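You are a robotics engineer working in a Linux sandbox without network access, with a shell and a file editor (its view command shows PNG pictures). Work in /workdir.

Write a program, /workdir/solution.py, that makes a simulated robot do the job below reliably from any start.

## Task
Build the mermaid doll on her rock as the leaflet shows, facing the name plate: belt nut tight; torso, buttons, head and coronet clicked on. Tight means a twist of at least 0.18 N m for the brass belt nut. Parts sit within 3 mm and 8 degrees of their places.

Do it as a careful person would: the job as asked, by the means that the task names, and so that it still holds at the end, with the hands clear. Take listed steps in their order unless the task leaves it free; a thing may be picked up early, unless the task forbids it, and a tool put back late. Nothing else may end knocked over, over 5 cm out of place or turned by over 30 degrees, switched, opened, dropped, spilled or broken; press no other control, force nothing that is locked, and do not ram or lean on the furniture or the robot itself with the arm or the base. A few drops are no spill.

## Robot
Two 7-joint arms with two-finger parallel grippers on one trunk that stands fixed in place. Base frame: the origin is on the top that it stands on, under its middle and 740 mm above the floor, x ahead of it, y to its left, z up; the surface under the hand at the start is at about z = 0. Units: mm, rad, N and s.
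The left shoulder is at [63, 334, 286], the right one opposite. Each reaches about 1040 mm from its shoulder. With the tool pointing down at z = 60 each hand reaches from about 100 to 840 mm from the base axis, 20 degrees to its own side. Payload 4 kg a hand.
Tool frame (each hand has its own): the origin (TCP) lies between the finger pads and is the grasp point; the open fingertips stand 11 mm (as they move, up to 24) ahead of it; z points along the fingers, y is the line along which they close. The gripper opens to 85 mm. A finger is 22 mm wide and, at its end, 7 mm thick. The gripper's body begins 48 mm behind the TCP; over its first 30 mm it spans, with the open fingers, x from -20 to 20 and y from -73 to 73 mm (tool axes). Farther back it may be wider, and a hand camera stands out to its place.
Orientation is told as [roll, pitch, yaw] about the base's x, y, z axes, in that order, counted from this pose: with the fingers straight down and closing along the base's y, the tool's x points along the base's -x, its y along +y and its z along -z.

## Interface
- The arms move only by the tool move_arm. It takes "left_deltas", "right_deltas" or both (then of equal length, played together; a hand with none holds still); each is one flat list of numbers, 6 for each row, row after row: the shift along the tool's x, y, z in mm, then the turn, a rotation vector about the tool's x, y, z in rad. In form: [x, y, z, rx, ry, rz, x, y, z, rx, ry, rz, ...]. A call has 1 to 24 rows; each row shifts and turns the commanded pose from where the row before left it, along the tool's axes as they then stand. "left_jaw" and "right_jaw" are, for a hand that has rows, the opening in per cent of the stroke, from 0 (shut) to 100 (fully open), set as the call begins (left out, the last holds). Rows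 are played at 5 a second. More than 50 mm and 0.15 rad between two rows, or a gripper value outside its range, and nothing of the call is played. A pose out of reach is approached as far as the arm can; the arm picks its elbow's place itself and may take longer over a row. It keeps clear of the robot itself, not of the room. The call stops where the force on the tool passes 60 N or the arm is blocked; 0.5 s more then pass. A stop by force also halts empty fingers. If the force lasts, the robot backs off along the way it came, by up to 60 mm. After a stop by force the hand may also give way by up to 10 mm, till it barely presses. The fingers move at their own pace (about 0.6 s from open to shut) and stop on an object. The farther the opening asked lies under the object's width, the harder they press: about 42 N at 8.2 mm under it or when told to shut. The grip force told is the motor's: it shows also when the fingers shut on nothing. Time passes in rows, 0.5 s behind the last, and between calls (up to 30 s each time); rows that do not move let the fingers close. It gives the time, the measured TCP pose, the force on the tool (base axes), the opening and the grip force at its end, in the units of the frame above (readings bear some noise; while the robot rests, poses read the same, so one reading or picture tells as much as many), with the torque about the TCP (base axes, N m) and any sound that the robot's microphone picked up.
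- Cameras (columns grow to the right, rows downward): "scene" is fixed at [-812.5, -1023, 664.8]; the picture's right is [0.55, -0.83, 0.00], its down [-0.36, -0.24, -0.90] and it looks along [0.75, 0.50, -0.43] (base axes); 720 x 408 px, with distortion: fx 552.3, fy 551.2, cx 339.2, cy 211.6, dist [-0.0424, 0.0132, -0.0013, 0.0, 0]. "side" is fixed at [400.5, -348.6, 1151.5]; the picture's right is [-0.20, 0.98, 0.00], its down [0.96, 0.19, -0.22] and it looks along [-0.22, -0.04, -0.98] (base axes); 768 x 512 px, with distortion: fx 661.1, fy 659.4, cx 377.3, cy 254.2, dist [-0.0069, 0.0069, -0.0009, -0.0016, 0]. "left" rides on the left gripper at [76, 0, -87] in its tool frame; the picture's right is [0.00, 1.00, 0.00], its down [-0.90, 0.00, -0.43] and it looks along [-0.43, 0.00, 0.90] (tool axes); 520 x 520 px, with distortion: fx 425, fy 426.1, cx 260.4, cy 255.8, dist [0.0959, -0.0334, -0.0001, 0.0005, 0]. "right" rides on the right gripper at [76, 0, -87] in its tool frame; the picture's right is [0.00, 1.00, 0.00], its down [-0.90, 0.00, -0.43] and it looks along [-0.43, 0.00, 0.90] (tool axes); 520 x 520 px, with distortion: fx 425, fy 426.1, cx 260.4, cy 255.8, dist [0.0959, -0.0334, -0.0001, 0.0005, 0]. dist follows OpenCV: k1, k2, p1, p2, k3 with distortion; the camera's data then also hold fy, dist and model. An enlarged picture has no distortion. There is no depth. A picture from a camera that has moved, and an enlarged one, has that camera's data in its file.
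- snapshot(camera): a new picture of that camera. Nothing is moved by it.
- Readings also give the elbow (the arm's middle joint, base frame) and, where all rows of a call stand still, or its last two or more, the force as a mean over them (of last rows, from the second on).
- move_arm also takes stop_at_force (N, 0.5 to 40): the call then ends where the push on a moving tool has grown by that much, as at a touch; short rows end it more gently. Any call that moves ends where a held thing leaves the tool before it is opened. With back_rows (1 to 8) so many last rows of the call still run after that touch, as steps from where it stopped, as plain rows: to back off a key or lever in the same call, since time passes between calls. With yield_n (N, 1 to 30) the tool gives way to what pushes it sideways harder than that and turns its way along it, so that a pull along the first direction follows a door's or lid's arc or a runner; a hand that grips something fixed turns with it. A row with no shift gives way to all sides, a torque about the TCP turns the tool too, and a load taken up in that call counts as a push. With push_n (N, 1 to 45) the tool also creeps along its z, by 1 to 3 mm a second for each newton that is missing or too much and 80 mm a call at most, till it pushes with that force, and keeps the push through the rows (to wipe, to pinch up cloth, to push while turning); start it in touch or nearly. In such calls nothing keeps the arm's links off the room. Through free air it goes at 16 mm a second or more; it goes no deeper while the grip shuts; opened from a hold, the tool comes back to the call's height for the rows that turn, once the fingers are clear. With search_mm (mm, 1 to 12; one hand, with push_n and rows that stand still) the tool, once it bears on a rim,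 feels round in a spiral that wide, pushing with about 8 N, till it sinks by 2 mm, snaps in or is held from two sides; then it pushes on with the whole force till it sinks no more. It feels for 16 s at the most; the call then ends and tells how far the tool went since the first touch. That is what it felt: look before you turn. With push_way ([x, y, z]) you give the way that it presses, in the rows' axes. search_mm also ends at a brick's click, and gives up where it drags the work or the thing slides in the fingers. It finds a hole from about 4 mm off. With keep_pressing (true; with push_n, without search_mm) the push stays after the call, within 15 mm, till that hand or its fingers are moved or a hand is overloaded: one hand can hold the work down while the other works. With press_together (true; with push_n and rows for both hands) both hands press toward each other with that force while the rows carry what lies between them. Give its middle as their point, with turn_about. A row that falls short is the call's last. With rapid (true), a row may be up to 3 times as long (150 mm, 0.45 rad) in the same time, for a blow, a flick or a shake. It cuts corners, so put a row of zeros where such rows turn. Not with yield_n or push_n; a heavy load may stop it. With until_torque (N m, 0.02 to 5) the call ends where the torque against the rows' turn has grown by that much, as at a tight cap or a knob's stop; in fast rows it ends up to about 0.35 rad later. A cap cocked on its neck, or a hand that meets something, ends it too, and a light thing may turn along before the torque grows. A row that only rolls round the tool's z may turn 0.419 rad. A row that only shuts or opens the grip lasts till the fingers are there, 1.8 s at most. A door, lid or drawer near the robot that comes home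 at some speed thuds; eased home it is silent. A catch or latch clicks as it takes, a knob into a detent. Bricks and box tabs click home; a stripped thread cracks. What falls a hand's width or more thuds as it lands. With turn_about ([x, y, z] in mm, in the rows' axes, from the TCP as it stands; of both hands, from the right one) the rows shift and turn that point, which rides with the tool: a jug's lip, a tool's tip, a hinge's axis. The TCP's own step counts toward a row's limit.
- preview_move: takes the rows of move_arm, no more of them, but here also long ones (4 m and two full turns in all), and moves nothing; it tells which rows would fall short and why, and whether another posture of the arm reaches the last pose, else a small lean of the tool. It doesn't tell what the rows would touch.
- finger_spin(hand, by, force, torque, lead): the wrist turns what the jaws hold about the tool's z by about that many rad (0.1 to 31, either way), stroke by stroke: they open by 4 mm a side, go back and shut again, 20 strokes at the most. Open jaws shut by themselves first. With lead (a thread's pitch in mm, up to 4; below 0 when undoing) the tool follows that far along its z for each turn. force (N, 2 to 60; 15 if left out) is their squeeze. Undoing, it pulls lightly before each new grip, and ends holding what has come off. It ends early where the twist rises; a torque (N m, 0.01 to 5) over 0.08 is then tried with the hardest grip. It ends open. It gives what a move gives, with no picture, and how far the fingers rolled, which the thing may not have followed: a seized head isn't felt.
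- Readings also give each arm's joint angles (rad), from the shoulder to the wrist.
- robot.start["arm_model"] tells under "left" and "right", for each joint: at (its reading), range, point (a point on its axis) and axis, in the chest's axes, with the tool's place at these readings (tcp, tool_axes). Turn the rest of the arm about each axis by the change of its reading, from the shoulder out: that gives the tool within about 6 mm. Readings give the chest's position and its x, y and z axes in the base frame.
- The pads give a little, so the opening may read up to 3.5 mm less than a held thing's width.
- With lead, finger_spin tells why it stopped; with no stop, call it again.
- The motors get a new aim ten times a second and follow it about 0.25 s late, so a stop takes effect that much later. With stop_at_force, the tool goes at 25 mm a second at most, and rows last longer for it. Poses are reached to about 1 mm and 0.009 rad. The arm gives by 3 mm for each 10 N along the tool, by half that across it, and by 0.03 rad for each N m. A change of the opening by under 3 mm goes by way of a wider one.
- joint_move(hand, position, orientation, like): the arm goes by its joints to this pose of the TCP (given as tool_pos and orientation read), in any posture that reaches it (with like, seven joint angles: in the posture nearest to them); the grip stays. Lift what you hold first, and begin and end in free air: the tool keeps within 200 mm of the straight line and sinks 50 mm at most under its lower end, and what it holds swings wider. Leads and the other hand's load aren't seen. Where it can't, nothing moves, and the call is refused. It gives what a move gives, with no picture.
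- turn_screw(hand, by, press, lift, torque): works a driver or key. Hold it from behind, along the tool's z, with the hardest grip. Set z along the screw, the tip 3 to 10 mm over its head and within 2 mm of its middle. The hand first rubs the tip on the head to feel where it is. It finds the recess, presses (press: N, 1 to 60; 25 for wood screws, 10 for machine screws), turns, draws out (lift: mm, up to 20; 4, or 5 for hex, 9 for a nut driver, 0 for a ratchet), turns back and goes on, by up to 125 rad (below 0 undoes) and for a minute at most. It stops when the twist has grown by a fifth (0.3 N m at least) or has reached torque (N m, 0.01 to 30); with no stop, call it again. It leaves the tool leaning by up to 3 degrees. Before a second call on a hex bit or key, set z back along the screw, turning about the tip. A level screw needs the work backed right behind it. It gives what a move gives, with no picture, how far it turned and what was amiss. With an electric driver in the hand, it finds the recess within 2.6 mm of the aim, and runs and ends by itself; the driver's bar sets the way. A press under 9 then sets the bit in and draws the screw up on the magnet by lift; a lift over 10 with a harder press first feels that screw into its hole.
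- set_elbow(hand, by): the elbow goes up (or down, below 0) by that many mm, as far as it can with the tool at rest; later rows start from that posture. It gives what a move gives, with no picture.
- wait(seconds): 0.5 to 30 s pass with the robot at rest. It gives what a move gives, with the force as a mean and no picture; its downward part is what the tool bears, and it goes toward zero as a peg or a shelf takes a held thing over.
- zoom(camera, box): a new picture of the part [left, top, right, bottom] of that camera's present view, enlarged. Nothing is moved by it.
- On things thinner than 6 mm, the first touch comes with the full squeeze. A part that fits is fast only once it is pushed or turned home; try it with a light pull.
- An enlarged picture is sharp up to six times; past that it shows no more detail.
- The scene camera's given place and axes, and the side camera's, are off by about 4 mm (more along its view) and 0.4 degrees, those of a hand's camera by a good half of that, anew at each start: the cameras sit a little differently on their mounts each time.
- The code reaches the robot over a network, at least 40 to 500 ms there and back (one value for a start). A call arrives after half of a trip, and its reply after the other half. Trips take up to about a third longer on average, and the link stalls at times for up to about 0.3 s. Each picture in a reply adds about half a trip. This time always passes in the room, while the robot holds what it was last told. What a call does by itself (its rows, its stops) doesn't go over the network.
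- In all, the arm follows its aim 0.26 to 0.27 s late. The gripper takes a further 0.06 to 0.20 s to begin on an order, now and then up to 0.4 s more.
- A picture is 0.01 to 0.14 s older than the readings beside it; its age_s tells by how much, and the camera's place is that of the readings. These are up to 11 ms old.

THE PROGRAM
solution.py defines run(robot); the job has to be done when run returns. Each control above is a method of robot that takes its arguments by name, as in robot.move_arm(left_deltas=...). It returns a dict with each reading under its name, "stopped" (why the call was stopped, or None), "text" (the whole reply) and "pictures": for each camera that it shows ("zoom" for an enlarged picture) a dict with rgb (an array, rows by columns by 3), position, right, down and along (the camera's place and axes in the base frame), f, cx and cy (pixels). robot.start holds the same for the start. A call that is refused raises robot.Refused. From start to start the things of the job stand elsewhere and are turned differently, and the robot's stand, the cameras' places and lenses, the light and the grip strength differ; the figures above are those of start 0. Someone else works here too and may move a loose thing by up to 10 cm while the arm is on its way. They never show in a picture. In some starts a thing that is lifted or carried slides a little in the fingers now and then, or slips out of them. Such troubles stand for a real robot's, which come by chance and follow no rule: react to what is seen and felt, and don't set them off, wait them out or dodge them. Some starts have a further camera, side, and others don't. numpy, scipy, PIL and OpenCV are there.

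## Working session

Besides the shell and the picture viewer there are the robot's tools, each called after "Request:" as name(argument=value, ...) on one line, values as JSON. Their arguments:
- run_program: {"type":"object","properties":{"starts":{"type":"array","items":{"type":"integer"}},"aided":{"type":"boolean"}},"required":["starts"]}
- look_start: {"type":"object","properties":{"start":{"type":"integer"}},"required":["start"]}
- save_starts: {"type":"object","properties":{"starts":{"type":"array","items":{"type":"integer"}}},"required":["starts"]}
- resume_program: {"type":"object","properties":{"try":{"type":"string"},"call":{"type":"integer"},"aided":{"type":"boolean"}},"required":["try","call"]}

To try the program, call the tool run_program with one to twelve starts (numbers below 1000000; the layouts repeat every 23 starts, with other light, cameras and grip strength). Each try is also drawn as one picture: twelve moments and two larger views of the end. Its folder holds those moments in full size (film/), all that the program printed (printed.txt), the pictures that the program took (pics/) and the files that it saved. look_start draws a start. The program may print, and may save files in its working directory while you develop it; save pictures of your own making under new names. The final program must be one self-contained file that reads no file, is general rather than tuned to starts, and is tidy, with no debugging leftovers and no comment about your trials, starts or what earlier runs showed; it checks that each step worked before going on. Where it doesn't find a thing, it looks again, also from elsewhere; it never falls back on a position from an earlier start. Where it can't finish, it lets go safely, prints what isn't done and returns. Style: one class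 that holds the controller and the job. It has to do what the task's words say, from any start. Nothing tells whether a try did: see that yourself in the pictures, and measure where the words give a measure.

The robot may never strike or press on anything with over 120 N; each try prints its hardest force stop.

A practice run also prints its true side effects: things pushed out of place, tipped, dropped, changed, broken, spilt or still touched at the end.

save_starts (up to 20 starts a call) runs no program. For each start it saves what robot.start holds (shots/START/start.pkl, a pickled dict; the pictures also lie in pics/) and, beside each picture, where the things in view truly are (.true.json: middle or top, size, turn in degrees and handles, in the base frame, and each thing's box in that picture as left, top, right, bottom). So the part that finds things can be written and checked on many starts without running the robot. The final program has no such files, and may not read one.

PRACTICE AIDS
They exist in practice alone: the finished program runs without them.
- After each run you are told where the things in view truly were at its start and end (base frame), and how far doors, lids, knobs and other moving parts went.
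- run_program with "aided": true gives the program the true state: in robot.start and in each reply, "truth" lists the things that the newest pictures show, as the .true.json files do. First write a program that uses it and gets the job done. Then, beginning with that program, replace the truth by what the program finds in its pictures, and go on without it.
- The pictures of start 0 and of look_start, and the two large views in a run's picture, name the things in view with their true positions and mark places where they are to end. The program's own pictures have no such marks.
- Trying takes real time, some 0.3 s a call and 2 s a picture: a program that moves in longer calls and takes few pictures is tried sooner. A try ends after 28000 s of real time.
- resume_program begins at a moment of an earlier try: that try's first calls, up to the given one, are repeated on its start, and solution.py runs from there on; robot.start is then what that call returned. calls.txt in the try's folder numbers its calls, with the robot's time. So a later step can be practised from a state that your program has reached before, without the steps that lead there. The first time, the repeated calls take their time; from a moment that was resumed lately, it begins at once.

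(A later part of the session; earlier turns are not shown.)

```bash
cd /workdir && cat src/70_job.py
```

```text
    # ------------------------------------------------------------------ taking a part

    def see_load(self, hand, free=False):
        """Measure how a part lies between the fingers; returns the view."""
        name, held, width = self.load[hand]
        if self.opening(hand) < width - 5:
            raise Setback("the %s has slipped out" % name)
        view = self.close_up(hand, self.carry(self.tool(hand) @ held, self.clouds[name]), 8)
        pose, others = view["tool"] @ held, self.company(view, name)
        axes = view["tool"] @ self.frame(z=self.fingertip(width) - 5)
        turn = bool(PARTS[name].period)
        firm = (1, 0.5, 0.2, 1.5, 1.5, 4 * turn) if free else (0.4, 0.2, 0.1, 0.4, 0.7, turn)
        match, slid = (self.fit([view], self.shapes[name], pose, spread, reach, others, axes)
                       for spread, reach in ((firm, 2), ((2, 0.4, 3, 1, 6, 3 * turn), 7)))
        if slid.score > match.score + 0.07:
            match = slid
        self.load[hand] = Load(name, np.linalg.inv(view["tool"]) @ match.pose, width)
        self.aim[hand] = view["tool"]
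        return view

    def grasp(self, name, choice):
        """Come down on a part, looking on the way, and shut the fingers on it."""
        _, hand, grip, width = choice
        planned = self.poses[name]
        self.use(hand)
        self.travel(hand, self.shifted(self.upright(planned) @ grip, UP * 70), width + 12)
        for height, doubt in ((14, 12), (0, 3)):
            match, view = self.examine(hand, name, self.poses[name], doubt, (0, -10, 10)[:len(self.turns(name, 12))])
            if match.score < SEEN:
                self.lose(name, *["tray"] * (name in ON_TRAY and name not in self.taken))
                raise Setback("the %s is not where it was" % name)
            self.poses[name] = match.pose
            if np.linalg.norm(self.carry(match.pose - planned, self.clouds[name]), axis=1).mean() > 7:
                raise Setback("the %s has moved" % name)
            self.aim[hand] = view["tool"]
            goal = self.shifted(self.upright(match.pose) @ grip, UP * height)
            level = self.shifted(goal, UP * max(view["tool"][2, 3] - goal[2, 3] - 8, 0))
            self.check(self.move(hand, level, goal, step=5 if height else 3, stop_at_force=7, rest=1))
        self.jaws(hand, 0)
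        if abs(self.opening(hand) + 0.5 - width) > 3.5:
            raise Setback("the fingers did not shut on the %s" % name)
        held = np.linalg.inv(self.tool(hand)) @ self.poses.pop(name)
        self.load[hand] = Load(name, self.shifted(held, [0, -(held @ grip)[1, 3], 0]), width)
        self.taken.add(name)
        if name in self.mounted:
            self.mounted.remove(name)
        self.see_load(hand, free=True)

    def let_go(self, hand, rise):
        """Open the fingers a little and draw them up; returns where the part was let go."""
        name, held, width = self.load[hand]
        pose = self.tool(hand) @ held
        self.jaws(hand, self.opening(hand) + 8)
        self.load[hand] = None
        self.poses[name] = pose
        self.check(self.move(hand, *(self.shifted(self.aim[hand], UP * by) for by in (20, max(rise, 25))),
                             step=(6, 25)))
        return pose

    def slide(self, name):
        """Shift a part over the table, just clear of it, to where it is easier to take."""
        choice, place = self.choose_slide(name)
        if choice is None:
            return
        shift, hand = place[:3, 3] - self.poses[name][:3, 3], choice.hand
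        self.grasp(name, choice)
        start = self.aim[hand]
        self.check(self.move(hand, self.shifted(start, UP * 3), self.shifted(start, shift + UP * 3), step=(2, 5),
                             stop_at_force=8))
        self.rise(hand, -3.5, step=1, stop_at_force=3)
        pose = self.let_go(hand, 70)
        self.poses[name] = self.frame(*pose[:2, 3], 0, self.yaw_of(pose))

    def take(self, name):
        """Get a part into a hand, with a grip in which it can be fitted."""
        if name in ON_TRAY and name not in self.taken and "tray" not in self.poses:
            self.search("tray")
        if name not in self.poses:
            self.search(name)
        choice = self.choose(name, self.poses[name])
        if (choice is None or choice.cost > 36) and self.poses[name][2, 3] < 3:
            self.slide(name)
            choice = self.choose(name, self.poses[name])
        if choice is None:
            raise Setback("there is no free grip on the %s" % name)
        self.grasp(name, choice)
        hand, hang = choice.hand, -min(self.clouds[name][:, 2].min(), 0)
        self.check(self.rise(hand, 18, step=3, stop_at_force=12))
        self.check(self.rise(hand, 55 + hang / 2, step=20))

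    # ------------------------------------------------------------------ fitting a part

    def see_doll(self, hand, *unsure):
        """Measure where the rock now stands with all that is on it; unsure parts don't count."""
        doll = {name: self.poses[name] for name in ("rock", *self.mounted)}
        sure = {name: pose for name, pose in doll.items() if name not in unsure}
        points = np.vstack([self.carry(pose, self.clouds[name][::5]) for name, pose in doll.items()])
        view = self.close_up(hand, points, 3)
        rock, others = doll["rock"], self.company(view, *sure)
        match = self.fit([view], self.merged(rock, sure), rock, (2, 2, 0, 0, 0, 1), 4, others)
        if match.score < SEEN:
            self.lose(*doll)
            raise Setback("the rock is not where it was")
        self.poses.update({name: match.pose @ np.linalg.inv(rock) @ pose for name, pose in doll.items()})

    def peg_of(self, name):
        """The pieces of its host's shape that a part goes over."""
        part = PARTS[name]
        return [piece for piece in self.shapes[part.host] if piece["colour"] in ("brass", "wood")
                and np.linalg.norm(piece["middle"][:2] - part.place[:2]) < 3]

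    def see_peg(self, hand, name):
        """Measure a part's host and then its peg alone."""
        part = PARTS[name]
        seat, host = self.seat(name), self.poses[part.host]
        view = self.close_up(hand, self.carry(seat, [[0, 0, max(part.peg - 45, -8)], [0, 0, part.peg]]), 38)
        others = self.company(view, part.host)
        if part.host != "rock":
            host = self.fit([view], self.shapes[part.host], host, (0.7, 0.7, 0, 0, 0, 1), 2, others).pose
        peg = self.peg_of(name)
        rest = [piece for piece in self.shapes[part.host] if all(piece is not other for other in peg)]
        self.poses[part.host] = self.fit([view], peg, host, (0.6, 0.6, 0, 0, 0, 0), 2, others + [(rest, host)]).pose

    def sight_height(self, name, tool):
        """How far above its seat a held part must be for the camera to see the tip of its peg."""
        seat, peg = self.seat(name), PARTS[name].peg
        eye = self.carry(tool, CAMERA[:3, 3])
        for height in peg + np.arange(30, 110, 10):
            view = dict(pose=self.frame(*eye + UP * height), f=1.0, centre=np.zeros(2))
            view["pose"] = view["pose"] @ POINTING_DOWN
            view["inverse"] = np.linalg.inv(view["pose"])
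            pixels = self.project(view, self.carry(seat, [[0, 0, peg + 8]]))
            if self.first_hits(view, pixels, [(self.shapes[name], self.shifted(seat, UP * height))])[1][0] < 0:
                return height
        return peg + 70

    def lower(self, hand, goal, peg):
        """Look at a held part and bring it down to a goal until it touches; returns how far above it stays."""
        here = self.see_load(hand)["tool"]
        tool = goal @ np.linalg.inv(self.load[hand].pose)
        way = here[2, 3] - tool[2, 3]
        marks = [(way - 0.7, 1.5), (way - 7, 1.0), (peg - 30, 2.0), (6, 5.0)]
        marks = [(height, step) for k, (height, step) in enumerate(marks)
                 if 0 < height < min([way] + [mark[0] for mark in marks[:k]])] + [(-1, 1.5)]
        self.move(hand, *(self.shifted(tool, UP * height) for height, _ in marks), step=[step for _, step in marks],
                  stop_at_force=6)
        return self.tool(hand)[2, 3] - tool[2, 3]

    def insert(self, hand, goal, peg, enough):
        """Lower a part onto its peg; where it bears on the tip or a step, try again a little to one side."""
        centre, lowest, tries, free = np.zeros(3), peg, 0, self.force(hand)
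        for _ in range(24):
            offset = centre + PECKS[tries] * (1 if lowest > peg - 3 else 0.7)
            left = self.lower(hand, self.shifted(goal, offset), peg)
            if left < enough or self.clicked:
                return
            tries += 1
            if left < lowest - 3:
                centre, lowest, tries = offset, left, 0
            if tries == len(PECKS):
                break
            self.rise(hand, 2.5, step=2.5, rest=3)
            side = (self.force(hand) - free) * [1, 1, 0]
            if np.linalg.norm(side) > 1.3:
                centre, tries = offset + side * (0.7 / np.linalg.norm(side) + 0.15), 0
        raise Setback("the %s does not go down on its peg" % self.load[hand].name)

    def press(self, hand, name):
        """Press down, harder each time, until there is a click."""
        for force in (14, 24, 36):
            if not self.clicked:
                self.rise(hand, -force / 3 - 6, step=1.2, stop_at_force=force)
        if self.clicked:
            self.fast.add(name)

    def put(self, hand):
        """Bring the part that a hand holds down on its peg and let it go."""
        name, held, width = self.load[hand]
        part, grip = PARTS[name], np.linalg.inv(held)
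        points, now = self.around(name, self.seat(name)), np.linalg.inv(self.aim[hand])
        cost, _, spin = min((self.ending(hand, name, spin @ grip, width, self.seat(name), points, 0)
                             + 1.2 * np.linalg.norm(self.untwist(now @ self.seat(name) @ spin @ grip)[3:]), k, spin)
                            for k, spin in enumerate(self.spins(name)))
        if cost == np.inf:
            raise Setback("the %s can't be fitted with this grip" % name)
        fall, tool = self.fall(name, grip, width), self.seat(name) @ spin @ grip
        self.use(hand)
        self.travel(hand, self.shifted(tool, UP * self.sight_height(name, tool)))
        self.see_doll(hand)
        self.see_peg(hand, name)
        goal, self.clicked = self.seat(name) @ spin, False
        for height in (12, 3):
            self.see_load(hand)
            tool = self.shifted(goal, UP * (part.peg + height)) @ np.linalg.inv(self.load[hand].pose)
            level = self.shifted(tool, UP * max(self.aim[hand][2, 3] - tool[2, 3] - 4, 0))
            self.check(self.move(hand, level, tool, step=(5, 5 if height > 3 else 2), stop_at_force=7, rest=3))
        enough = 9 if part.fixing == "thread" else min(4.5, 0.55 * part.peg) + min(fall, 10)
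        self.insert(hand, self.shifted(goal, UP * fall), part.peg - fall, enough)
        if part.fixing == "click":
            self.press(hand, name)
        self.mounted.append(name)
        self.let_go(hand, part.peg - fall + 25)

    # ------------------------------------------------------------------ checking a part and putting it right

    def inspect(self, name):
        """Measure a part on its peg: how far it stands above its seat and how far it is turned."""
        part, shape, hand = PARTS[name], self.shapes[name], self.hand
        top = max(int(self.poses[name][2, 3] - self.seat(name)[2, 3]), 0)
        self.go_and_see(hand, self.middle(name, self.seat(name)), 190 + 0.6 * part.peg, (0, 15, -12, -25))
        self.see_doll(hand, name)
        seat = self.seat(name)
        view = self.close_up(hand, np.vstack([self.carry(self.shifted(seat, UP * height), self.clouds[name])
                                              for height in (0, top)]), 10)
        others, spread = self.company(view, name), (0.5, 0.5, 3, 1.5, 1.5, 8 * bool(part.period))
        match = self.fit([view], shape, seat, spread, 4, others)
        if match.score < 1.6 * SEEN:
            turns = (0, -14, 14, -28, 28, -42, 42) if part.period else (0,)
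            starts = [self.shifted(self.turned(seat, turn), UP * height)
                      for height in range(0, top + 12, 6) for turn in turns[:3 if height else None]]
            match = self.best([match] + [self.fit([view], shape, start, spread, 4, others) for start in starts])
        self.poses[name] = match.pose
        if match.score < SEEN:
            self.mounted.remove(name)
            self.lose(name)
            raise Setback("the %s is not on its peg" % name)
        height = match.pose[2, 3] - seat[2, 3]
        if height < SEATED:
            self.poses[name] = self.fit([view], shape, self.frame(*seat[:3, 3], self.yaw_of(match.pose)),
                                        (0.4, 0.4, 0, 0, 0, spread[5]), 2, others).pose
        return height, self.wrap(self.yaw_of(self.poses[name]) - self.yaw_of(seat), part.period) if part.period else 0

    def push_down(self, name):
        """Push a part home with a fingertip on either side of its peg."""
        part, cloud, seat = PARTS[name], self.clouds[name], self.seat(name)
        opening = 0 if part.fixing else 21 if name == "necklace" else 13
        out = np.hypot(cloud[:, 0], cloud[:, 1])
        top = cloud[(out >= opening / 2) & (out < opening / 2 + 9), 2].max()
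        high = self.frame(*seat[:2, 3], self.poses[name][2, 3], self.yaw_of(self.poses[name]))
        low = self.shifted(high, UP * (seat[2, 3] - high[2, 3]))
        hand, tip = self.choose_poke(name, (0, 0, top), opening, [high, low])
        over = self.shifted(low @ tip, UP * (max(part.peg, cloud[:, 2].max()) - top + 25))
        self.use(hand)
        self.travel(hand, over, opening)
        self.clicked = False
        self.move(hand, self.shifted(high @ tip, UP * 6), self.shifted(low @ tip, UP * 6),
                  self.shifted(low @ tip, UP * -4), step=(5, 3, 1.5), stop_at_force=8)
        if part.fixing == "click":
            self.press(hand, name)
        self.rise(hand, 10, step=5)
        self.check(self.move(hand, over, step=20))

    def turn_fin(self, turn):
        """Nudge the fin round the rod by this turn, with shut fingers between its lobes."""
        pose, seat, way = self.poses["fin"], self.seat("fin"), np.sign(turn)
        hand, tip = self.choose_poke("fin", (0, -66, 3), 0, [pose, seat], clear=2.5)
        slack = next((slack for slack in range(25)
                      if self.hand_gap(self.frame(yaw=way * slack) @ tip, 0, self.clouds["fin"]) < 0.5), 0)
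        self.use(hand)
        self.travel(hand, self.shifted(pose @ tip, UP * 45), 0)
        self.check(self.move(hand, pose @ tip, step=4, stop_at_force=6, rest=1))
        arc = [self.turned(pose, step) @ tip for step in np.linspace(0, turn + way * slack, 6)[1:]]
        self.move(hand, *arc, step=1.5, stop_at_force=6, rest=2)
        self.check(self.move(hand, seat @ tip, self.shifted(seat @ tip, UP * 45), step=(3, 10)))

    def tighten(self):
        """Spin the nut down its thread until the twist rises."""
        seat = self.seat("nut")
        hand, tip = self.choose_poke("nut", (0, 0, 5), PARTS["nut"].grips[0].width + 8, [seat], tilts=(0,))
        self.use(hand)
        self.travel(hand, self.shifted(seat @ tip, UP * 50), PARTS["nut"].grips[0].width + 8)
        for _ in range(4):
            self.check(self.move(hand, seat @ tip, step=4, stop_at_force=7, rest=2))
            reply = self.call("finger_spin", hand=hand, by=20, force=20, torque=NUT_TORQUE, lead=1)
            self.aim[hand] = self.tool(hand)
            tip = self.turned(tip, self.yaw_of(self.aim[hand] @ np.linalg.inv(seat @ tip)))
            if "twist" in (reply["stopped"] or ""):
                self.fast.add("nut")
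                break
        self.check(self.rise(hand, 50, step=10))

    def add(self, name):
        """Take a part, fit it, check it and put right what is amiss."""
        part = PARTS[name]
        if "rock" not in self.poses:
            self.search("rock")
        for mending in range(5):
            if name not in self.mounted:
                if not self.load[self.hand]:
                    self.take(name)
                self.put(self.hand)
            height, turn = self.inspect(name)
            if part.fixing == "thread" and height < 10 and (name not in self.fast or height > SEATED):
                self.tighten()
            elif height > SEATED or part.fixing and name not in self.fast:
                self.push_down(name)
            elif abs(turn) < (3 if name == "fin" else 4.5):
                self.fitted.append(name)
                return
            elif name == "fin":
                self.turn_fin(-turn)
            else:
                self.take(name)
        raise Setback("the %s does not sit right" % name)

    def recover(self):
        """After a setback, draw the hand up into free air and note a part that has left it."""
        hand, load = self.hand, self.load[self.hand]
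        if load and self.opening(hand) < load.width - 5:
            self.missing[load.name] = self.tool(hand) @ load.pose
            self.load[hand] = None
        if not self.load[hand]:
            self.jaws(hand, min(self.opening(hand) + 9, STROKE))
        if self.aim[hand][2, 3] < 200:
            self.rise(hand, 60, step=5, stop_at_force=15, rest=2)
        self.aim[hand] = self.tool(hand)

    def attempt(self, step, *arguments):
        """Try a step several times; returns whether it was done."""
        for _ in range(6):
            try:
                step(*arguments)
                return True
            except Setback as setback:
                print("Setback: %s." % setback)
                self.recover()
        return False

    def build(self):
        if self.fitted or self.attempt(self.survey):
            for name in PARTS:
                if name not in self.fitted and not self.attempt(self.add, name):
                    break
        for hand in HANDS:
            self.attempt(self.park, hand)
        left = [name for name in PARTS if name not in self.fitted]
        print("Not done: %s." % ", ".join(left) if left else "The mermaid is built.")


def run(robot):
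    MermaidBuilder(robot).build()
```

```bash
cd /workdir && cat src/00_head.py src/01_robot.py src/02_colours.py src/03_shapes.py src/05_class.py src/10_geometry.py
```

```text
"""Builds the mermaid doll on her rock.

Lengths are in mm and angles in degrees, except where the robot's own calls want radians. Every thing has a frame
with its origin at the foot of its hole or rod, z up and -y toward the name plate. Poses are 4 x 4 arrays.
"""
import itertools
from collections import namedtuple

import cv2
import numpy as np
from scipy.spatial import ConvexHull, cKDTree
from scipy.spatial.transform import Rotation

_LEVEL = (np.arange(240) + 0.5) / 120 - 1
_TURN = np.arange(240) * np.pi * (3 - 5 ** 0.5)
BALL = 1.01 * np.c_[np.sqrt(1 - _LEVEL ** 2) * np.cos(_TURN), np.sqrt(1 - _LEVEL ** 2) * np.sin(_TURN), _LEVEL]
UP = np.array([0.0, 0.0, 1.0])

HANDS = ("left", "right")
SHOULDER = {"left": np.array([60.0, 330.0, 286.0]), "right": np.array([60.0, -330.0, 286.0])}
UPPER_ARM, FOREARM, WRIST = 420.8, 314.3, 309.5
POINTING_DOWN = np.diag([-1.0, 1.0, -1.0, 1.0])
STROKE = 85.0
# The hand camera in the tool's frame, and its lens.
CAMERA = np.array([[0, -0.9028, -0.4301, 75.7], [1, 0, 0, 0], [0, -0.4301, 0.9028, -86.7], [0, 0, 0, 1]])
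PICTURE = 520

# Hue (degrees) and strength against the table's colour, and the spreads across and along the hue.
COLOURS = {
    "red": (32, 0.41, 0.04, 0.08), "weed": (141, 0.30, 0.04, 0.07), "orange": (53, 0.33, 0.03, 0.06),
    "brass": (70, 0.31, 0.03, 0.07), "teal": (-143, 0.30, 0.05, 0.06), "purple": (-70, 0.24, 0.045, 0.055),
    "yellow": (77, 0.32, 0.03, 0.06), "white": (-106, 0.0, 0.02, 0.03), "pink": (-27, 0.14, 0.05, 0.035),
    "green": (146, 0.21, 0.035, 0.045), "blue": (-108, 0.34, 0.045, 0.07), "button": (46, 0.37, 0.03, 0.06),
    "wood": (60, 0.14, 0.02, 0.03), "silver": (-104, 0.02, 0.025, 0.04), "skin": (-108, 0.095, 0.025, 0.03),
    "yarn": (37, 0.60, 0.05, 0.11), "stone": (-110, 0.04, 0.03, 0.04), "gold": (70, 0.31, 0.03, 0.07),
}

# Colours that stand out by being lighter or darker than what is behind them.
LIGHTER, DARKER = ("white", "silver", "brass", "gold"), ("stone", "brass", "gold")
# How far a ribbed or toothed rim strays from the smooth outline.
ROUGHNESS = {"yellow": 0.9, "white": 0.35, "stone": 1.5, "yarn": 0.5}
# Convex pieces by colour. A lathe is x, y, depth to width, and pairs of radius and height; a tube is a row of
# x, y, z and radius; blades are a row of heading, foot and length, and one of per cent along, reach and half sizes.
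# A piece whose colour is not listed above takes room and hides others, but isn't looked for.
_ARM = [("skin", "lathe", 0, 0, 1, [7.2, 0, 8.2, 2, 8.2, 8.1, 7, 10.1]),
        ("skin", "tube", [-11.8, 0, 2.7, 5.4, -15.7, 0.6, -13, 5.5, -17.7, -0.5, -28.7, 4.9, -17.3, -8.3, -36.6, 4.5,
                          -16.1, -19.4, -43, 3.6]),
        ("skin", "egg", -15, -27.4, -46.5, 3.1, 7.6, 5.4, 0),
        ("fingers", "prism", -57, -45, [-16, -30, -13, -30, -12, -43, -16, -43])]
SHAPES = {
    "rock": [("brass", "lathe", 0, 0, 1, [2.9, 28, 2.9, 151.7, 2, 153.7]),
             ("brass", "lathe", 0, 0, 1, [2, 153.5, 2, 174.8, 1.3, 176.5]),
             ("brass", "mirror", "lathe", 70, -30, 1, [1.9, 28, 1.9, 36.8, 1.3, 38]),
             ("brass", "mirror", "lathe", 72, 22, 1, [1.9, 28, 1.9, 36.8, 1.3, 38]),
             ("plate", "box", -25, 25, -87, -82, 7, 19), ("base", "lathe", 0, 0, 0.765, [111, 0, 112, 15, 101, 28])],
    "boulder": [("stone", "lathe", 0, 0, 0.76, [108, 0, 109, 15, 101, 28])],
    "tray": [("wood", "box", -108.4, 98, -127.5, 118, 0, 8),
             ("post", "box", -39, -30, 85, 94, 8, 76), ("post", "box", 20, 29, 85, 94, 8, 76),
             ("post", "lathe", 62.7, 0, 1, [5.5, 8, 5.5, 73]), ("post", "lathe", 62.7, 0, 1, [2.3, 73, 2.3, 85]),
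             ("post", "lathe", -34.6, 89.5, 1, [3, 76, 3, 88]), ("post", "lathe", 24.4, 89.5, 1, [3, 76, 3, 88])],
    "urchin": [("white", "lathe", 0, 0, 1, [9.8, 0, 14.6, 4.5, 14.9, 9.5, 13.3, 14.9, 9.3, 18.1, 4, 19])],
    "starfish": [("orange", "lathe", 0, 0, 1, [9, 0, 9.2, 4.6, 8.9, 9.1, 6.1, 14]),
                 ("orange", "round", 5, "tube", [9.1, 0, 6.1, 5.3, 18.6, 0, 3.1, 2.5])],
    "seaweed": [("weed", "lathe", 0, 0, 1, [10.5, 0, 10.5, 8.8, 7.3, 14]),
                ("weed", "blades", [17, 13, 55.4, 137, 13, 43.2, 258, 13, 34.2],
                 [0, 1.5, 1.5, 1, 20, 5.4, 3.5, 2, 37, 8.1, 4.6, 2.2, 47, 7.2, 4.6, 2.4, 68, 4.7, 3.8, 1.6,
                  84, 6.7, 2.9, 1.3, 100, 9.2, 1.7, 0.8])],
    "coral": [("red", "lathe", 0, 0, 1, [10.5, 0, 10.5, 8.8, 7.3, 14]),
              ("red", "tube", [0, 0, 14.8, 4.8, 1.2, 0, 29.9, 4, 0, 0, 43.1, 3.4, -2, 0, 57.6, 2.9]),
              ("red", "tube", [1.6, 0, 25.3, 2.6, 8.6, 0, 32.5, 2.6, 10.9, 0, 42.5, 2.1]),
              ("red", "tube", [0.3, 0.4, 42.3, 2.8, 4.7, 7.2, 49.5, 2.6, 5.9, 9.3, 59.8, 2.1]),
              ("red", "tube", [-1.2, 1.1, 31.2, 2.7, -4.4, 7.2, 37.4, 2.8, -5.6, 9.4, 47.8, 2.1]),
              ("red", "tube", [-0.5, -1.6, 37.7, 3.6, -4.2, -7.1, 42.3, 2.5, -5.4, -9.6, 52.7, 2.1])],
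    "fin": [("pink", "lathe", 0, 0, 1, [10.9, 0, 12.8, 2, 13, 8.4, 10.3, 12]),
            ("pink", "egg", 0, -16.8, 5.9, 10.7, 10.6, 5.7, 0),
            ("pink", "mirror", "egg", 21, -41.9, 5.4, 30.5, 15.1, 5, -60)],
    "purple": [("purple", "lathe", 0, 0, 1, [11.5, 0, 13.3, 4, 15.2, 10, 16.1, 16, 16.5, 20.5, 14, 24])],
    "blue": [("blue", "lathe", 0, 0, 1, [15.1, 0, 17.1, 4, 19.2, 10, 20.4, 16, 21, 20.5, 18.7, 24])],
    "teal": [("teal", "lathe", 0, 0, 1, [19.9, 0, 21.5, 4, 23.6, 10, 24.5, 16, 25.1, 20.5, 22.5, 24])],
    "green": [("green", "lathe", 0, 0, 1, [23.7, 0, 25, 4, 26.4, 10, 26.8, 16, 27.1, 20.6, 24.8, 24])],
    "frill": [("yellow", "lathe", 0, 0, 1, [27.8, 0, 28.2, 4.5, 26.7, 8, 24.8, 10])],
    "nut": [("gold", "lathe", 0, 0, 1, [12.7, 0, 14.2, 1, 14.2, 9.5, 12.9, 12])],
    "torso": [("skin", "lathe", 0, 0, 0.8, [13.6, 0, 14.8, 5.6, 17.6, 31.5, 18.3, 40, 18.1, 49.8, 13.7, 54.3, 8, 55.6]),
              ("skin", "lathe", 0, 0, 1, [7.5, 54, 7.3, 63.8]),
              ("skin", "mirror", "box", 15, 32.6, -5.9, 5.9, 37.8, 42.2),
              ("brass", "mirror", "box", 25.7, 30.4, -2.4, 2.4, 42, 59.6),
              ("wood", "lathe", 0, 0, 1, [3.8, 62, 3.8, 78.2, 3.2, 79.5]),
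              ("purple", "mirror", "egg", 9.3, -13, 35.6, 6.7, 2.3, 5.7, 16)],
    "right arm": _ARM,
    "left arm": [(colour, "flip", *entry) for colour, *entry in _ARM],
    "button": [("button", "lathe", 0, 0, 1, [7.6, 0, 7.9, 0.7, 8, 7.4, 6.4, 8.9, 3, 10.3])],
    "necklace": [("silver", "lathe", 0, 0, 1, [10.4, 0, 11.4, 1.2, 11.4, 6.6, 10.4, 7.4]),
                 ("white", "round", 12, "tube", [11.5, 0, 3.9, 2.5])],
    "head": [("skin", "lathe", 0, 0, 1, [9.2, 0, 15.4, 5.8, 19.5, 15.2, 20.4, 25.6, 19.5, 35, 15.4, 42.4, 5, 45]),
             ("skin", "egg", 0, -19.8, 20, 1.8, 2.1, 3, 0),
             ("brass", "lathe", 0, 0, 1, [2.4, 44, 2.4, 59.1, 1.5, 60.7])],
    "wig": [("yarn", "lathe", 0, 0, 1, [22.7, -8.7, 19.3, -2.5, 15.3, 0.9, 4, 2]),
            ("yarn", "mirror", "arc", -5, 45, 2, [15.3, 0, 23, -8.1, 28, -20, 26.9, -37.2, 23, -37.5, 21, -14]),
            ("yarn", "arc", 45, 135, 4, [16.5, 0, 23.2, -8.3, 28.1, -21.4, 27.5, -53.4, 23, -54.6, 21, -14])],
    "coronet": [("chrome", "lathe", 0, 0, 1, [9, 0, 9.5, 12]), ("silver", "lathe", 0, 0, 1, [10.4, 11.8, 9.2, 12.8]),
                ("white", "round", 8, "tube", [8.6, 0, 14.2, 1.6])],
}

Match = namedtuple("Match", "pose score mount")
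Choice = namedtuple("Choice", "cost hand grip width")
Load = namedtuple("Load", "name pose width")


class Setback(Exception):
    """A step did not go as planned."""


class MermaidBuilder:
    """The controller of both arms and the job."""

    def __init__(self, robot):
        self.robot = robot
        self.readings = dict(robot.start)
        self.shapes = {name: self.shape(entries) for name, entries in SHAPES.items()}
        self.shapes.update({name: self.shapes[part.shape] for name, part in PARTS.items()})
        self.clouds = {name: self.cloud(pieces) for name, pieces in self.shapes.items()}
        self.poses = {}  # the things that are not in a hand
        self.load = dict.fromkeys(HANDS)  # a hand's part and its pose in the tool's frame
        self.missing = {}  # where things were last seen
        self.taken = set()  # the parts that have been in a hand
        self.mounted = []  # the parts on their pegs
        self.fast = set()  # those that have clicked or are tight
        self.fitted = []  # those that have been checked
        self.room = None  # where the rock first stood, in front of the leaflet
        self.aim = {hand: self.tool(hand) for hand in HANDS}
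        self.hand = "left"  # the hand at work; the other one keeps out of its way
        self.mount = {hand: np.eye(4) for hand in HANDS}
        self.white = {}
        self.clicked = False  # whether a click has been heard since this was last cleared
        self.barred = []  # tool poses that an arm failed to reach
    # ------------------------------------------------------------------ geometry

    @staticmethod
    def frame(x=0.0, y=0.0, z=0.0, yaw=0.0, pitch=0.0, roll=0.0):
        """A 4 x 4 pose from a place (mm) and turns (degrees)."""
        (ca, cb, cc), (sa, sb, sc) = (of(np.radians([yaw, pitch, roll])) for of in (np.cos, np.sin))
        return np.array([[ca * cb, ca * sb * sc - sa * cc, ca * sb * cc + sa * sc, x],
                         [sa * cb, sa * sb * sc + ca * cc, sa * sb * cc - ca * sc, y],
                         [-sb, cb * sc, cb * cc, z], [0, 0, 0, 1]])

    @staticmethod
    def twist(step):
        """A 4 x 4 pose from a shift and a rotation vector."""
        pose = np.eye(4)
        pose[:3, :3] = Rotation.from_rotvec(step[3:]).as_matrix()
        pose[:3, 3] = step[:3]
        return pose

    @staticmethod
    def untwist(pose):
        return np.r_[pose[:3, 3], Rotation.from_matrix(pose[:3, :3]).as_rotvec()]

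    @staticmethod
    def carry(pose, points):
        return np.asarray(points, float) @ pose[:3, :3].T + pose[:3, 3]

    @staticmethod
    def shifted(pose, by):
        pose = pose.copy()
        pose[:3, 3] += by
        return pose

    @staticmethod
    def yaw_of(pose):
        return float(np.degrees(np.arctan2(pose[1, 0] - pose[0, 1], pose[0, 0] + pose[1, 1])))

    @staticmethod
    def lean_of(pose):
        return float(np.degrees(np.arccos(np.clip(pose[2, 2], -1, 1))))

    @staticmethod
    def wrap(angle, period=360.0):
        return (angle + period / 2) % period - period / 2

    @classmethod
    def solid(cls, kind, *size):
        """The corner points of the convex pieces that one entry of a shape stands for."""
        if kind == "lathe":
            x, y, depth, profile = size
            radius, height = np.reshape(profile, (-1, 2)).T
            turn = np.linspace(0, 2 * np.pi, 40 if radius.max() > 6 else 16, endpoint=False)
            return [np.stack([x + np.outer(radius, np.cos(turn)), y + depth * np.outer(radius, np.sin(turn)),
                              np.outer(height, turn * 0 + 1)], -1).reshape(-1, 3)]
        if kind == "arc":
            first, last, count, profile = size
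            radius, height = np.reshape(profile, (-1, 2)).T
            turns = np.radians(np.linspace(first, last, count + 1))
            return [np.stack([np.outer(radius, np.cos(turn)), np.outer(radius, np.sin(turn)),
                              np.outer(height, turn * 0 + 1)], -1).reshape(-1, 3)
                    for turn in np.linspace(turns[:-1], turns[1:], 4).T]
        if kind == "box":
            return [np.array(list(itertools.product(size[0:2], size[2:4], size[4:6])), float)]
        if kind == "prism":
            rim = np.reshape(size[2], (-1, 2))
            return [np.vstack([np.c_[rim, np.full(len(rim), z)] for z in size[:2]])]
        if kind == "egg":
            return [cls.carry(cls.frame(*size[:3], size[6]), BALL * size[3:6])]
        if kind == "tube":
            balls = [node[:3] + BALL[::3] * node[3] for node in np.reshape(size[0], (-1, 4))]
            return [np.vstack(pair) for pair in zip(balls, balls[1:])] or balls
        if kind == "blades":
            turn = np.linspace(0, 2 * np.pi, 12, endpoint=False)
            rings = np.array([[np.c_[out * np.cos(way) + a * np.cos(turn), out * np.sin(way) + b * np.sin(turn),
                                     foot + share / 100 * length + 0 * turn]
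                               for share, out, a, b in np.reshape(size[1], (-1, 4))]
                              for way, foot, length in np.reshape(size[0], (-1, 3)) * [np.pi / 180, 1, 1]])
            return list(np.concatenate([rings[:, :-1], rings[:, 1:]], 2).reshape(-1, 24, 3))
        if kind == "round":
            count = size[0]
            return [cls.carry(cls.frame(yaw=360 * k / count), piece)
                    for k in range(count) for piece in cls.solid(*size[1:])]
        sides = {"mirror": (1, -1), "flip": (-1,)}[kind]
        return [piece * [side, 1, 1] for side in sides for piece in cls.solid(*size)]

    @classmethod
    def shape(cls, entries):
        """Convex pieces with their colours, bounding planes and bounding spheres."""
        pieces = []
        for colour, *entry in entries:
            for points in cls.solid(*entry):
                middle = (points.min(0) + points.max(0)) / 2
                pieces.append(dict(colour=colour, points=points, middle=middle,
                                   radius=np.linalg.norm(points - middle, axis=1).max(),
                                   planes=np.unique(ConvexHull(points).equations.round(4), axis=0)))
        return pieces

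    @staticmethod
    def cloud(pieces):
        """Points about 3 mm apart on a shape's surface, and sparser on broad pieces."""
        found = []
        for piece in pieces:
            points = piece["points"]
            pitch = 3.0 if np.median(np.ptp(points, axis=0)) < 80 else 8.0
            corners = points[ConvexHull(points).simplices]
            count = int(np.ceil(np.linalg.norm(corners - np.roll(corners, 1, 1), axis=-1).max() / pitch))
            shares = np.array([(a, b, count - a - b) for a in range(count + 1) for b in range(count + 1 - a)]) / count
            dense = np.vstack([points, np.einsum("sk,tkd->tsd", shares, corners).reshape(-1, 3)])
            found.append(dense[np.unique(np.round(dense / pitch), axis=0, return_index=True)[1]])
        return np.vstack(found)


    def merged(self, origin, poses):
        """One shape, in the frame of origin, from things at these poses."""
        pieces = []
        for name, pose in poses.items():
            local = np.linalg.inv(origin) @ pose
            pieces += [dict(piece, points=self.carry(local, piece["points"]), middle=self.carry(local, piece["middle"]),
                            planes=piece["planes"] @ np.linalg.inv(local)) for piece in self.shapes[name]]
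        return pieces
```

```bash
cd /workdir && cat src/30_room.py src/40_moves.py
```

```text
    # ------------------------------------------------------------------ the arm's reach and the room it needs

    def posture(self, hand, pose, spare=0):
        """Joint angles (radians) with the elbow up, or None where the pose is out of reach; spare keeps a reserve."""
        reach = pose[:3, 3] - WRIST * pose[:3, 2] - SHOULDER[hand]
        length, out = np.linalg.norm(reach), np.hypot(*reach[:2])
        if not 248 + 16 * spare < length < 728 - 12 * spare or out < 105 + 15 * spare:
            return None
        bend = np.arccos((length ** 2 - UPPER_ARM ** 2 - FOREARM ** 2) / (2 * UPPER_ARM * FOREARM))
        swing = np.arctan2(reach[1], reach[0])
        lift = np.arctan2(out, reach[2]) - np.arctan2(FOREARM * np.sin(bend), UPPER_ARM + FOREARM * np.cos(bend))
        rest = self.frame(yaw=np.degrees(swing), pitch=np.degrees(lift + bend))[:3, :3].T @ pose[:3, :3] * [-1, -1, 1]
        if abs(rest[1, 2]) < 0.03:
            wrist = 0.0, np.arctan2(rest[0, 2], rest[2, 2]), np.arctan2(-rest[1, 0], rest[1, 1])
        else:
            wrist = -np.arctan2(rest[1, 2], rest[0, 2]), np.arccos(rest[2, 2]), -np.arctan2(rest[2, 1], -rest[2, 0])
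        if (np.abs([swing, *wrist]) > np.array([2.7, 2.1, 2.03, 3.0]) - 0.08 * spare).any():
            return None
        angles = np.array([swing, lift, 0, bend, *wrist])
        return angles * ([-1, 1, -1, 1, -1, 1, -1] if hand == "left" else 1)

    def chain(self, hand, angles):
        """The elbow's place and the tool's pose at these joint angles."""
        q = np.degrees(angles) * ([-1, 1, -1, 1, -1, 1, -1] if hand == "left" else 1)
        elbow = self.frame(*SHOULDER[hand], q[0], q[1]) @ self.frame(0, 0, UPPER_ARM, -q[2], q[3])
        return elbow[:3, 3], elbow @ self.frame(0, 0, FOREARM, -q[4], q[5]) @ self.frame(0, 0, WRIST, 180 - q[6])

    @staticmethod
    def fingertip(opening):
        """How far the fingertips stand ahead of the TCP."""
        return np.sqrt(57.15 ** 2 - (opening / 2 - 5.5) ** 2) - 32.55

    def hand_boxes(self, opening):
        """The +y half of the hand as boxes in the tool's frame: pad, finger, links, palm, plug, camera."""
        tip, half = self.fingertip(opening), opening / 2
        return np.array([
            [-11, 11, half, half + 7, tip - 38, tip], [-9, 9, half + 7, half + 14, tip - 38, tip - 5],
            [-19, 19, half + 1, half + 33, tip - 56, tip - 37], [-20, 20, 0.6 * half + 2, half + 40, -60, tip - 56],
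            [-20, 20, 0, 30, -95, -48], [-20, 20, 0, 73, -95, -60], [-56, -37, 0, 18, -120, -81],
            [63, 96, 0, 14, -117, -81], [36, 70, 0, 5, -126, -100], [30, 78, 0, 45, -160, -135]])

    def hand_gap(self, pose, opening, points):
        """The least distance of points from the hand and the wrist."""
        local = (points - pose[:3, 3]) @ pose[:3, :3]
        out = np.hypot(local[:, 0], local[:, 1])
        near = (out < 130) & (local[:, 2] < 55)
        local, out = local[near], out[near]
        if not len(local):
            return 30.0
        local[:, 1] = np.abs(local[:, 1])
        boxes = self.hand_boxes(opening)
        beyond = np.maximum(boxes[:, ::2] - local[:, None], local[:, None] - boxes[:, 1::2])
        gap = (np.linalg.norm(np.maximum(beyond, 0), axis=-1) + np.minimum(beyond.max(-1), 0)).min()
        for radius, first, last in ((38, -200, -92), (55, -370, -200)):
            along = np.maximum(np.maximum(first - local[:, 2], local[:, 2] - last), 0)
            gap = min(gap, np.hypot(np.maximum(out - radius, 0), along).min())
        return min(gap, 30.0)

    def hand_corners(self, pose, opening):
        half = np.array([corner for box in self.hand_boxes(opening) for corner in itertools.product(*box.reshape(3, 2))])
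        wrist = [(x, y, z) for x in (-45, 45) for y in (-45, 45) for z in (-200, -280, -360)]
        return self.carry(pose, np.vstack([half, half * [1, -1, 1], wrist]))

    def obstacles(self, *without):
        """Points on the known things that aren't in a hand."""
        return np.vstack([np.zeros((0, 3))] + [self.carry(pose, self.clouds[name]) for name, pose in self.poses.items()
                                               if name not in without])

    def room_gap(self, corners):
        """The least distance from the robot's columns, the leaflets and wall behind the rock, and the other kit."""
        gaps = [np.hypot(*(corners[:, :2] - shoulder[:2]).T) - 62 + np.maximum(corners[:, 2] - 400, 0)
                for shoulder in SHOULDER.values()]
        gaps.append(np.hypot(*corners[:, :2].T) - 72 + np.clip(corners[:, 2] - 150, 0, 25))
        if self.room is not None:
            across, back, height = self.carry(np.linalg.inv(self.room), corners).T
            for foot, aside in ((212, np.abs(across) - 225), (160, across + 470)):
                gaps.append(np.maximum.reduce([0.87 * (foot + 0.56 * height - back), height - 275, aside]))
            gaps += [np.maximum(across + 415, height - 35), 398 - back]
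        return min(gap.min() for gap in gaps)

    def gap(self, hand, pose, opening, points, spare=0):
        """The free room round a hand; there is none where the arm can't hold that pose."""
        angles = self.posture(hand, pose, spare)
        if angles is None:
            return -np.inf
        corners = self.hand_corners(pose, opening)
        lowest = corners[:, 2].min() + 0.5
        if lowest < 0:
            return -np.inf
        return min(self.room_gap(corners) - 5 * spare, self.hand_gap(pose, opening, points[points[:, 2] > lowest]))

    # ------------------------------------------------------------------ moving

    def call(self, control, **arguments):
        reply = getattr(self.robot, control)(**arguments)
        self.readings.update(reply)
        self.clicked |= any(sound in str(reply.get("heard")) for sound in ("snap", "click"))
        return reply

    def tool(self, hand):
        turn = Rotation.from_euler("xyz", self.readings[hand + "_orientation"]).as_rotvec()
        return self.twist(np.r_[self.readings[hand + "_tool_pos"], turn]) @ POINTING_DOWN

    def opening(self, hand):
        return float(np.clip(self.readings[hand + "_opening"], 0, STROKE))

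    def force(self, hand):
        return np.array(self.readings[hand + "_wrist_force"], float)

    def line(self, start, goal, step, turn=0.14):
        """Evenly spaced poses from start to goal, both included."""
        spin = self.untwist(np.linalg.inv(start) @ goal)[3:]
        shift = goal[:3, 3] - start[:3, 3]
        count = max(1, int(np.ceil(max(np.linalg.norm(shift) / step, np.linalg.norm(spin) / turn))))
        return [self.shifted(start @ self.twist(np.r_[0, 0, 0, spin * share]), shift * share)
                for share in np.linspace(0, 1, count + 1)]

    def move(self, hand, *goals, step=45.0, opening=None, rest=0, **options):
        """Go along straight lines through the goals, in rows of one length or one for each goal."""
        poses = [self.aim[hand]]
        for goal, length in zip(goals, np.broadcast_to(step, len(goals))):
            poses += self.line(poses[-1], goal, length)[1:]
        rows = [self.untwist(np.linalg.inv(a) @ b) for a, b in zip(poses, poses[1:])] + [np.zeros(6)] * rest
        if opening is not None:
            options[hand + "_jaw"] = float(np.clip(100 * opening / STROKE, 0, 100))
        while True:
            reply = self.call("move_arm", **{hand + "_deltas": np.ravel(rows[:24]).tolist()}, **options)
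            rows = rows[24:]
            if reply["stopped"] or not rows:
                break
        self.aim[hand] = self.tool(hand) if reply["stopped"] else poses[-1]
        return reply

    def jaws(self, hand, opening):
        self.move(hand, opening=opening, rest=1)

    def rise(self, hand, by, **options):
        return self.move(hand, self.shifted(self.aim[hand], UP * by), **options)

    def is_free(self, hand, poses, opening, points, margin=12.0):
        """Whether the hand and its load keep clear of everything at these poses."""
        for pose in poses:
            if self.gap(hand, pose, opening, points) < margin:
                return False
            if self.load[hand]:
                load = self.carry(pose @ self.load[hand].pose, self.clouds[self.load[hand].name])
                inside = ((points > load.min(0) - margin) & (points < load.max(0) + margin)).all(1)
                if inside.any() or load[:, 2].min() < min(margin, 12):
                    return False
        angles = np.array([self.posture(hand, pose) for pose in poses])
        return len(poses) < 2 or np.abs(np.diff(angles, axis=0)).max() < 1.0

    def is_upright(self, hand):
        """Whether the arm stands near the elbow-up posture that the plans count on."""
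        angles = self.posture(hand, self.tool(hand))
        now = np.array(self.readings[hand + "_joint angles"])
        return angles is not None and np.abs(angles - now).max() < 0.6

    def above(self, hand, pose, height, opening, points):
        """Free ways from a pose up to the travelling height, the straightest first."""
        inward = np.r_[SHOULDER[hand][:2] - (pose[:2, 3] - WRIST * pose[:2, 2]), 0]
        inward /= np.linalg.norm(inward)
        rise = UP * max(height - pose[2, 3], 0)
        for pull in (0, 80, -70, 170, 280, -140):
            for first in (0, 0.3, 0.7) if pull else (0,):
                way = [self.shifted(pose, rise * first), self.shifted(pose, rise + inward * pull)]
                poses = self.line(pose, way[0], 30)[1:] + self.line(*way, 30)[1:]
                if self.is_free(hand, poses, opening, points, 3.0):
                    yield way[0 if first else 1:]
                    break

    def swing_is_free(self, hand, first, last, opening):
        """Whether the straight way between two postures keeps off the room."""
        poses = [self.chain(hand, angles)[1] for angles in np.linspace(first, last, 14)[1:]]
        return all(self.room_gap(self.hand_corners(pose, opening)) > 6 for pose in poses)

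    def route(self, hand, goal, opening, points):
        """The ways up from where the hand is and from its goal, between whose ends the arm may swing."""
        start = self.aim[hand]
        hang = 30 + (-self.clouds[self.load[hand].name][:, 2].min() if self.load[hand] else 0)
        height = max(points[:, 2].max(initial=0) + hang + 65, 380 if self.room is None else 290)
        for level in (height, height + 70):
            rises = list(self.above(hand, start, level, opening, points))
            for fall in self.above(hand, goal, level, opening, points):
                last = self.posture(hand, fall[-1])
                if not rises:
                    return [self.shifted(start, UP * max(level - start[2, 3], 0))], fall
                for rise in rises:
                    if self.swing_is_free(hand, self.posture(hand, rise[-1]), last, opening):
                        return rise, fall
        self.barred.append((hand, goal))
        raise Setback("there is no free way for the %s hand" % hand)

    def straight_way(self, hand, goal, opening, points):
        """Goals that lead straight to a pose or over what lies between, if that keeps the arm in its posture."""
        start, last = self.aim[hand], self.posture(hand, goal)
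        if not self.is_upright(hand) or last is None:
            return None
        change = np.abs(last - self.readings[hand + "_joint angles"])
        if change[0] > 0.9 or np.linalg.norm(self.untwist(np.linalg.inv(start) @ goal)[3:]) > 1.9:
            return None
        openings = [opening] if self.load[hand] else [opening, opening / 2, 0]
        if all(self.is_free(hand, self.line(start, goal, 15)[1:], each, points, 15) for each in openings):
            return [goal]
        for height in max(start[2, 3], goal[2, 3]) + np.arange(0, 200, 45):
            first, second = (self.shifted(end, UP * (height - end[2, 3])) for end in (start, goal))
            if (all(self.is_free(hand, self.line(first, second, 20), each, points, 25) for each in openings)
                    and self.is_free(hand, self.line(start, first, 20)[1:], self.opening(hand), points, 2)
                    and self.is_free(hand, self.line(second, goal, 20), opening, points, 2)):
                return [first, second, goal]
        return None

    def swing(self, hand, goal):
        """Go by the joints to a pose, or to one above it where the robot finds no way."""
        for pose in (self.shifted(goal, UP * height) for height in (0, 80, 160)):
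            angles = self.posture(hand, pose)
            if angles is None:
                continue
            orientation = Rotation.from_matrix((pose @ POINTING_DOWN)[:3, :3]).as_euler("xyz")
            try:
                self.check(self.call("joint_move", hand=hand, position=pose[:3, 3].tolist(),
                                     orientation=orientation.tolist(), like=angles.tolist()))
            except self.robot.Refused:
                continue
            self.aim[hand] = pose
            return
        raise Setback("the %s arm finds no way there" % hand)

    def travel(self, hand, goal, opening=None):
        """Take a hand through free air: along straight lines if it can, else by its joints, high over everything."""
        points = self.obstacles()
        wide = max(self.opening(hand), opening or 0)
        way = self.straight_way(hand, goal, wide, points)
        if way is None:
            rise, fall = self.route(hand, goal, wide, points)
            if np.linalg.norm(rise[-1][:3, 3] - self.aim[hand][:3, 3]) > 5:
                self.check(self.move(hand, *rise))
            self.swing(hand, fall[-1])
            way = fall[::-1] + [goal]
        elif len(way) > 1 and opening is not None and abs(opening - self.opening(hand)) > 3:
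            self.check(self.move(hand, way.pop(0)))
        self.arrive(hand, goal, self.move(hand, *way, opening=opening, rest=2))

    def check(self, reply):
        if reply["stopped"]:
            raise Setback("a move was stopped: %s" % reply["stopped"])

    def arrive(self, hand, goal, reply):
        """Make sure that a hand has got to its goal."""
        self.check(reply)
        for _ in range(2):
            miss = self.untwist(np.linalg.inv(self.tool(hand)) @ goal)
            if np.linalg.norm(miss[:3]) < 6 and np.linalg.norm(miss[3:]) < 0.04:
                return
            self.aim[hand] = self.tool(hand)
            self.check(self.move(hand, goal, step=5, stop_at_force=10, rest=2))
        self.aim[hand] = self.tool(hand)
        self.barred.append((hand, goal))
        raise Setback("the %s hand fell short" % hand)

    def park(self, hand):
        """Fold an arm away on its own side."""
        side = 1 if hand == "left" else -1
        goal = self.frame(*SHOULDER[hand][:2], 430, side * 105) @ self.frame(270, yaw=180) @ POINTING_DOWN
        if np.linalg.norm(self.tool(hand)[:3, 3] - goal[:3, 3]) > 30:
            self.travel(hand, goal, None if self.load[hand] else STROKE)

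    def use(self, hand):
        self.park("right" if hand == "left" else "left")
        self.hand = hand
```

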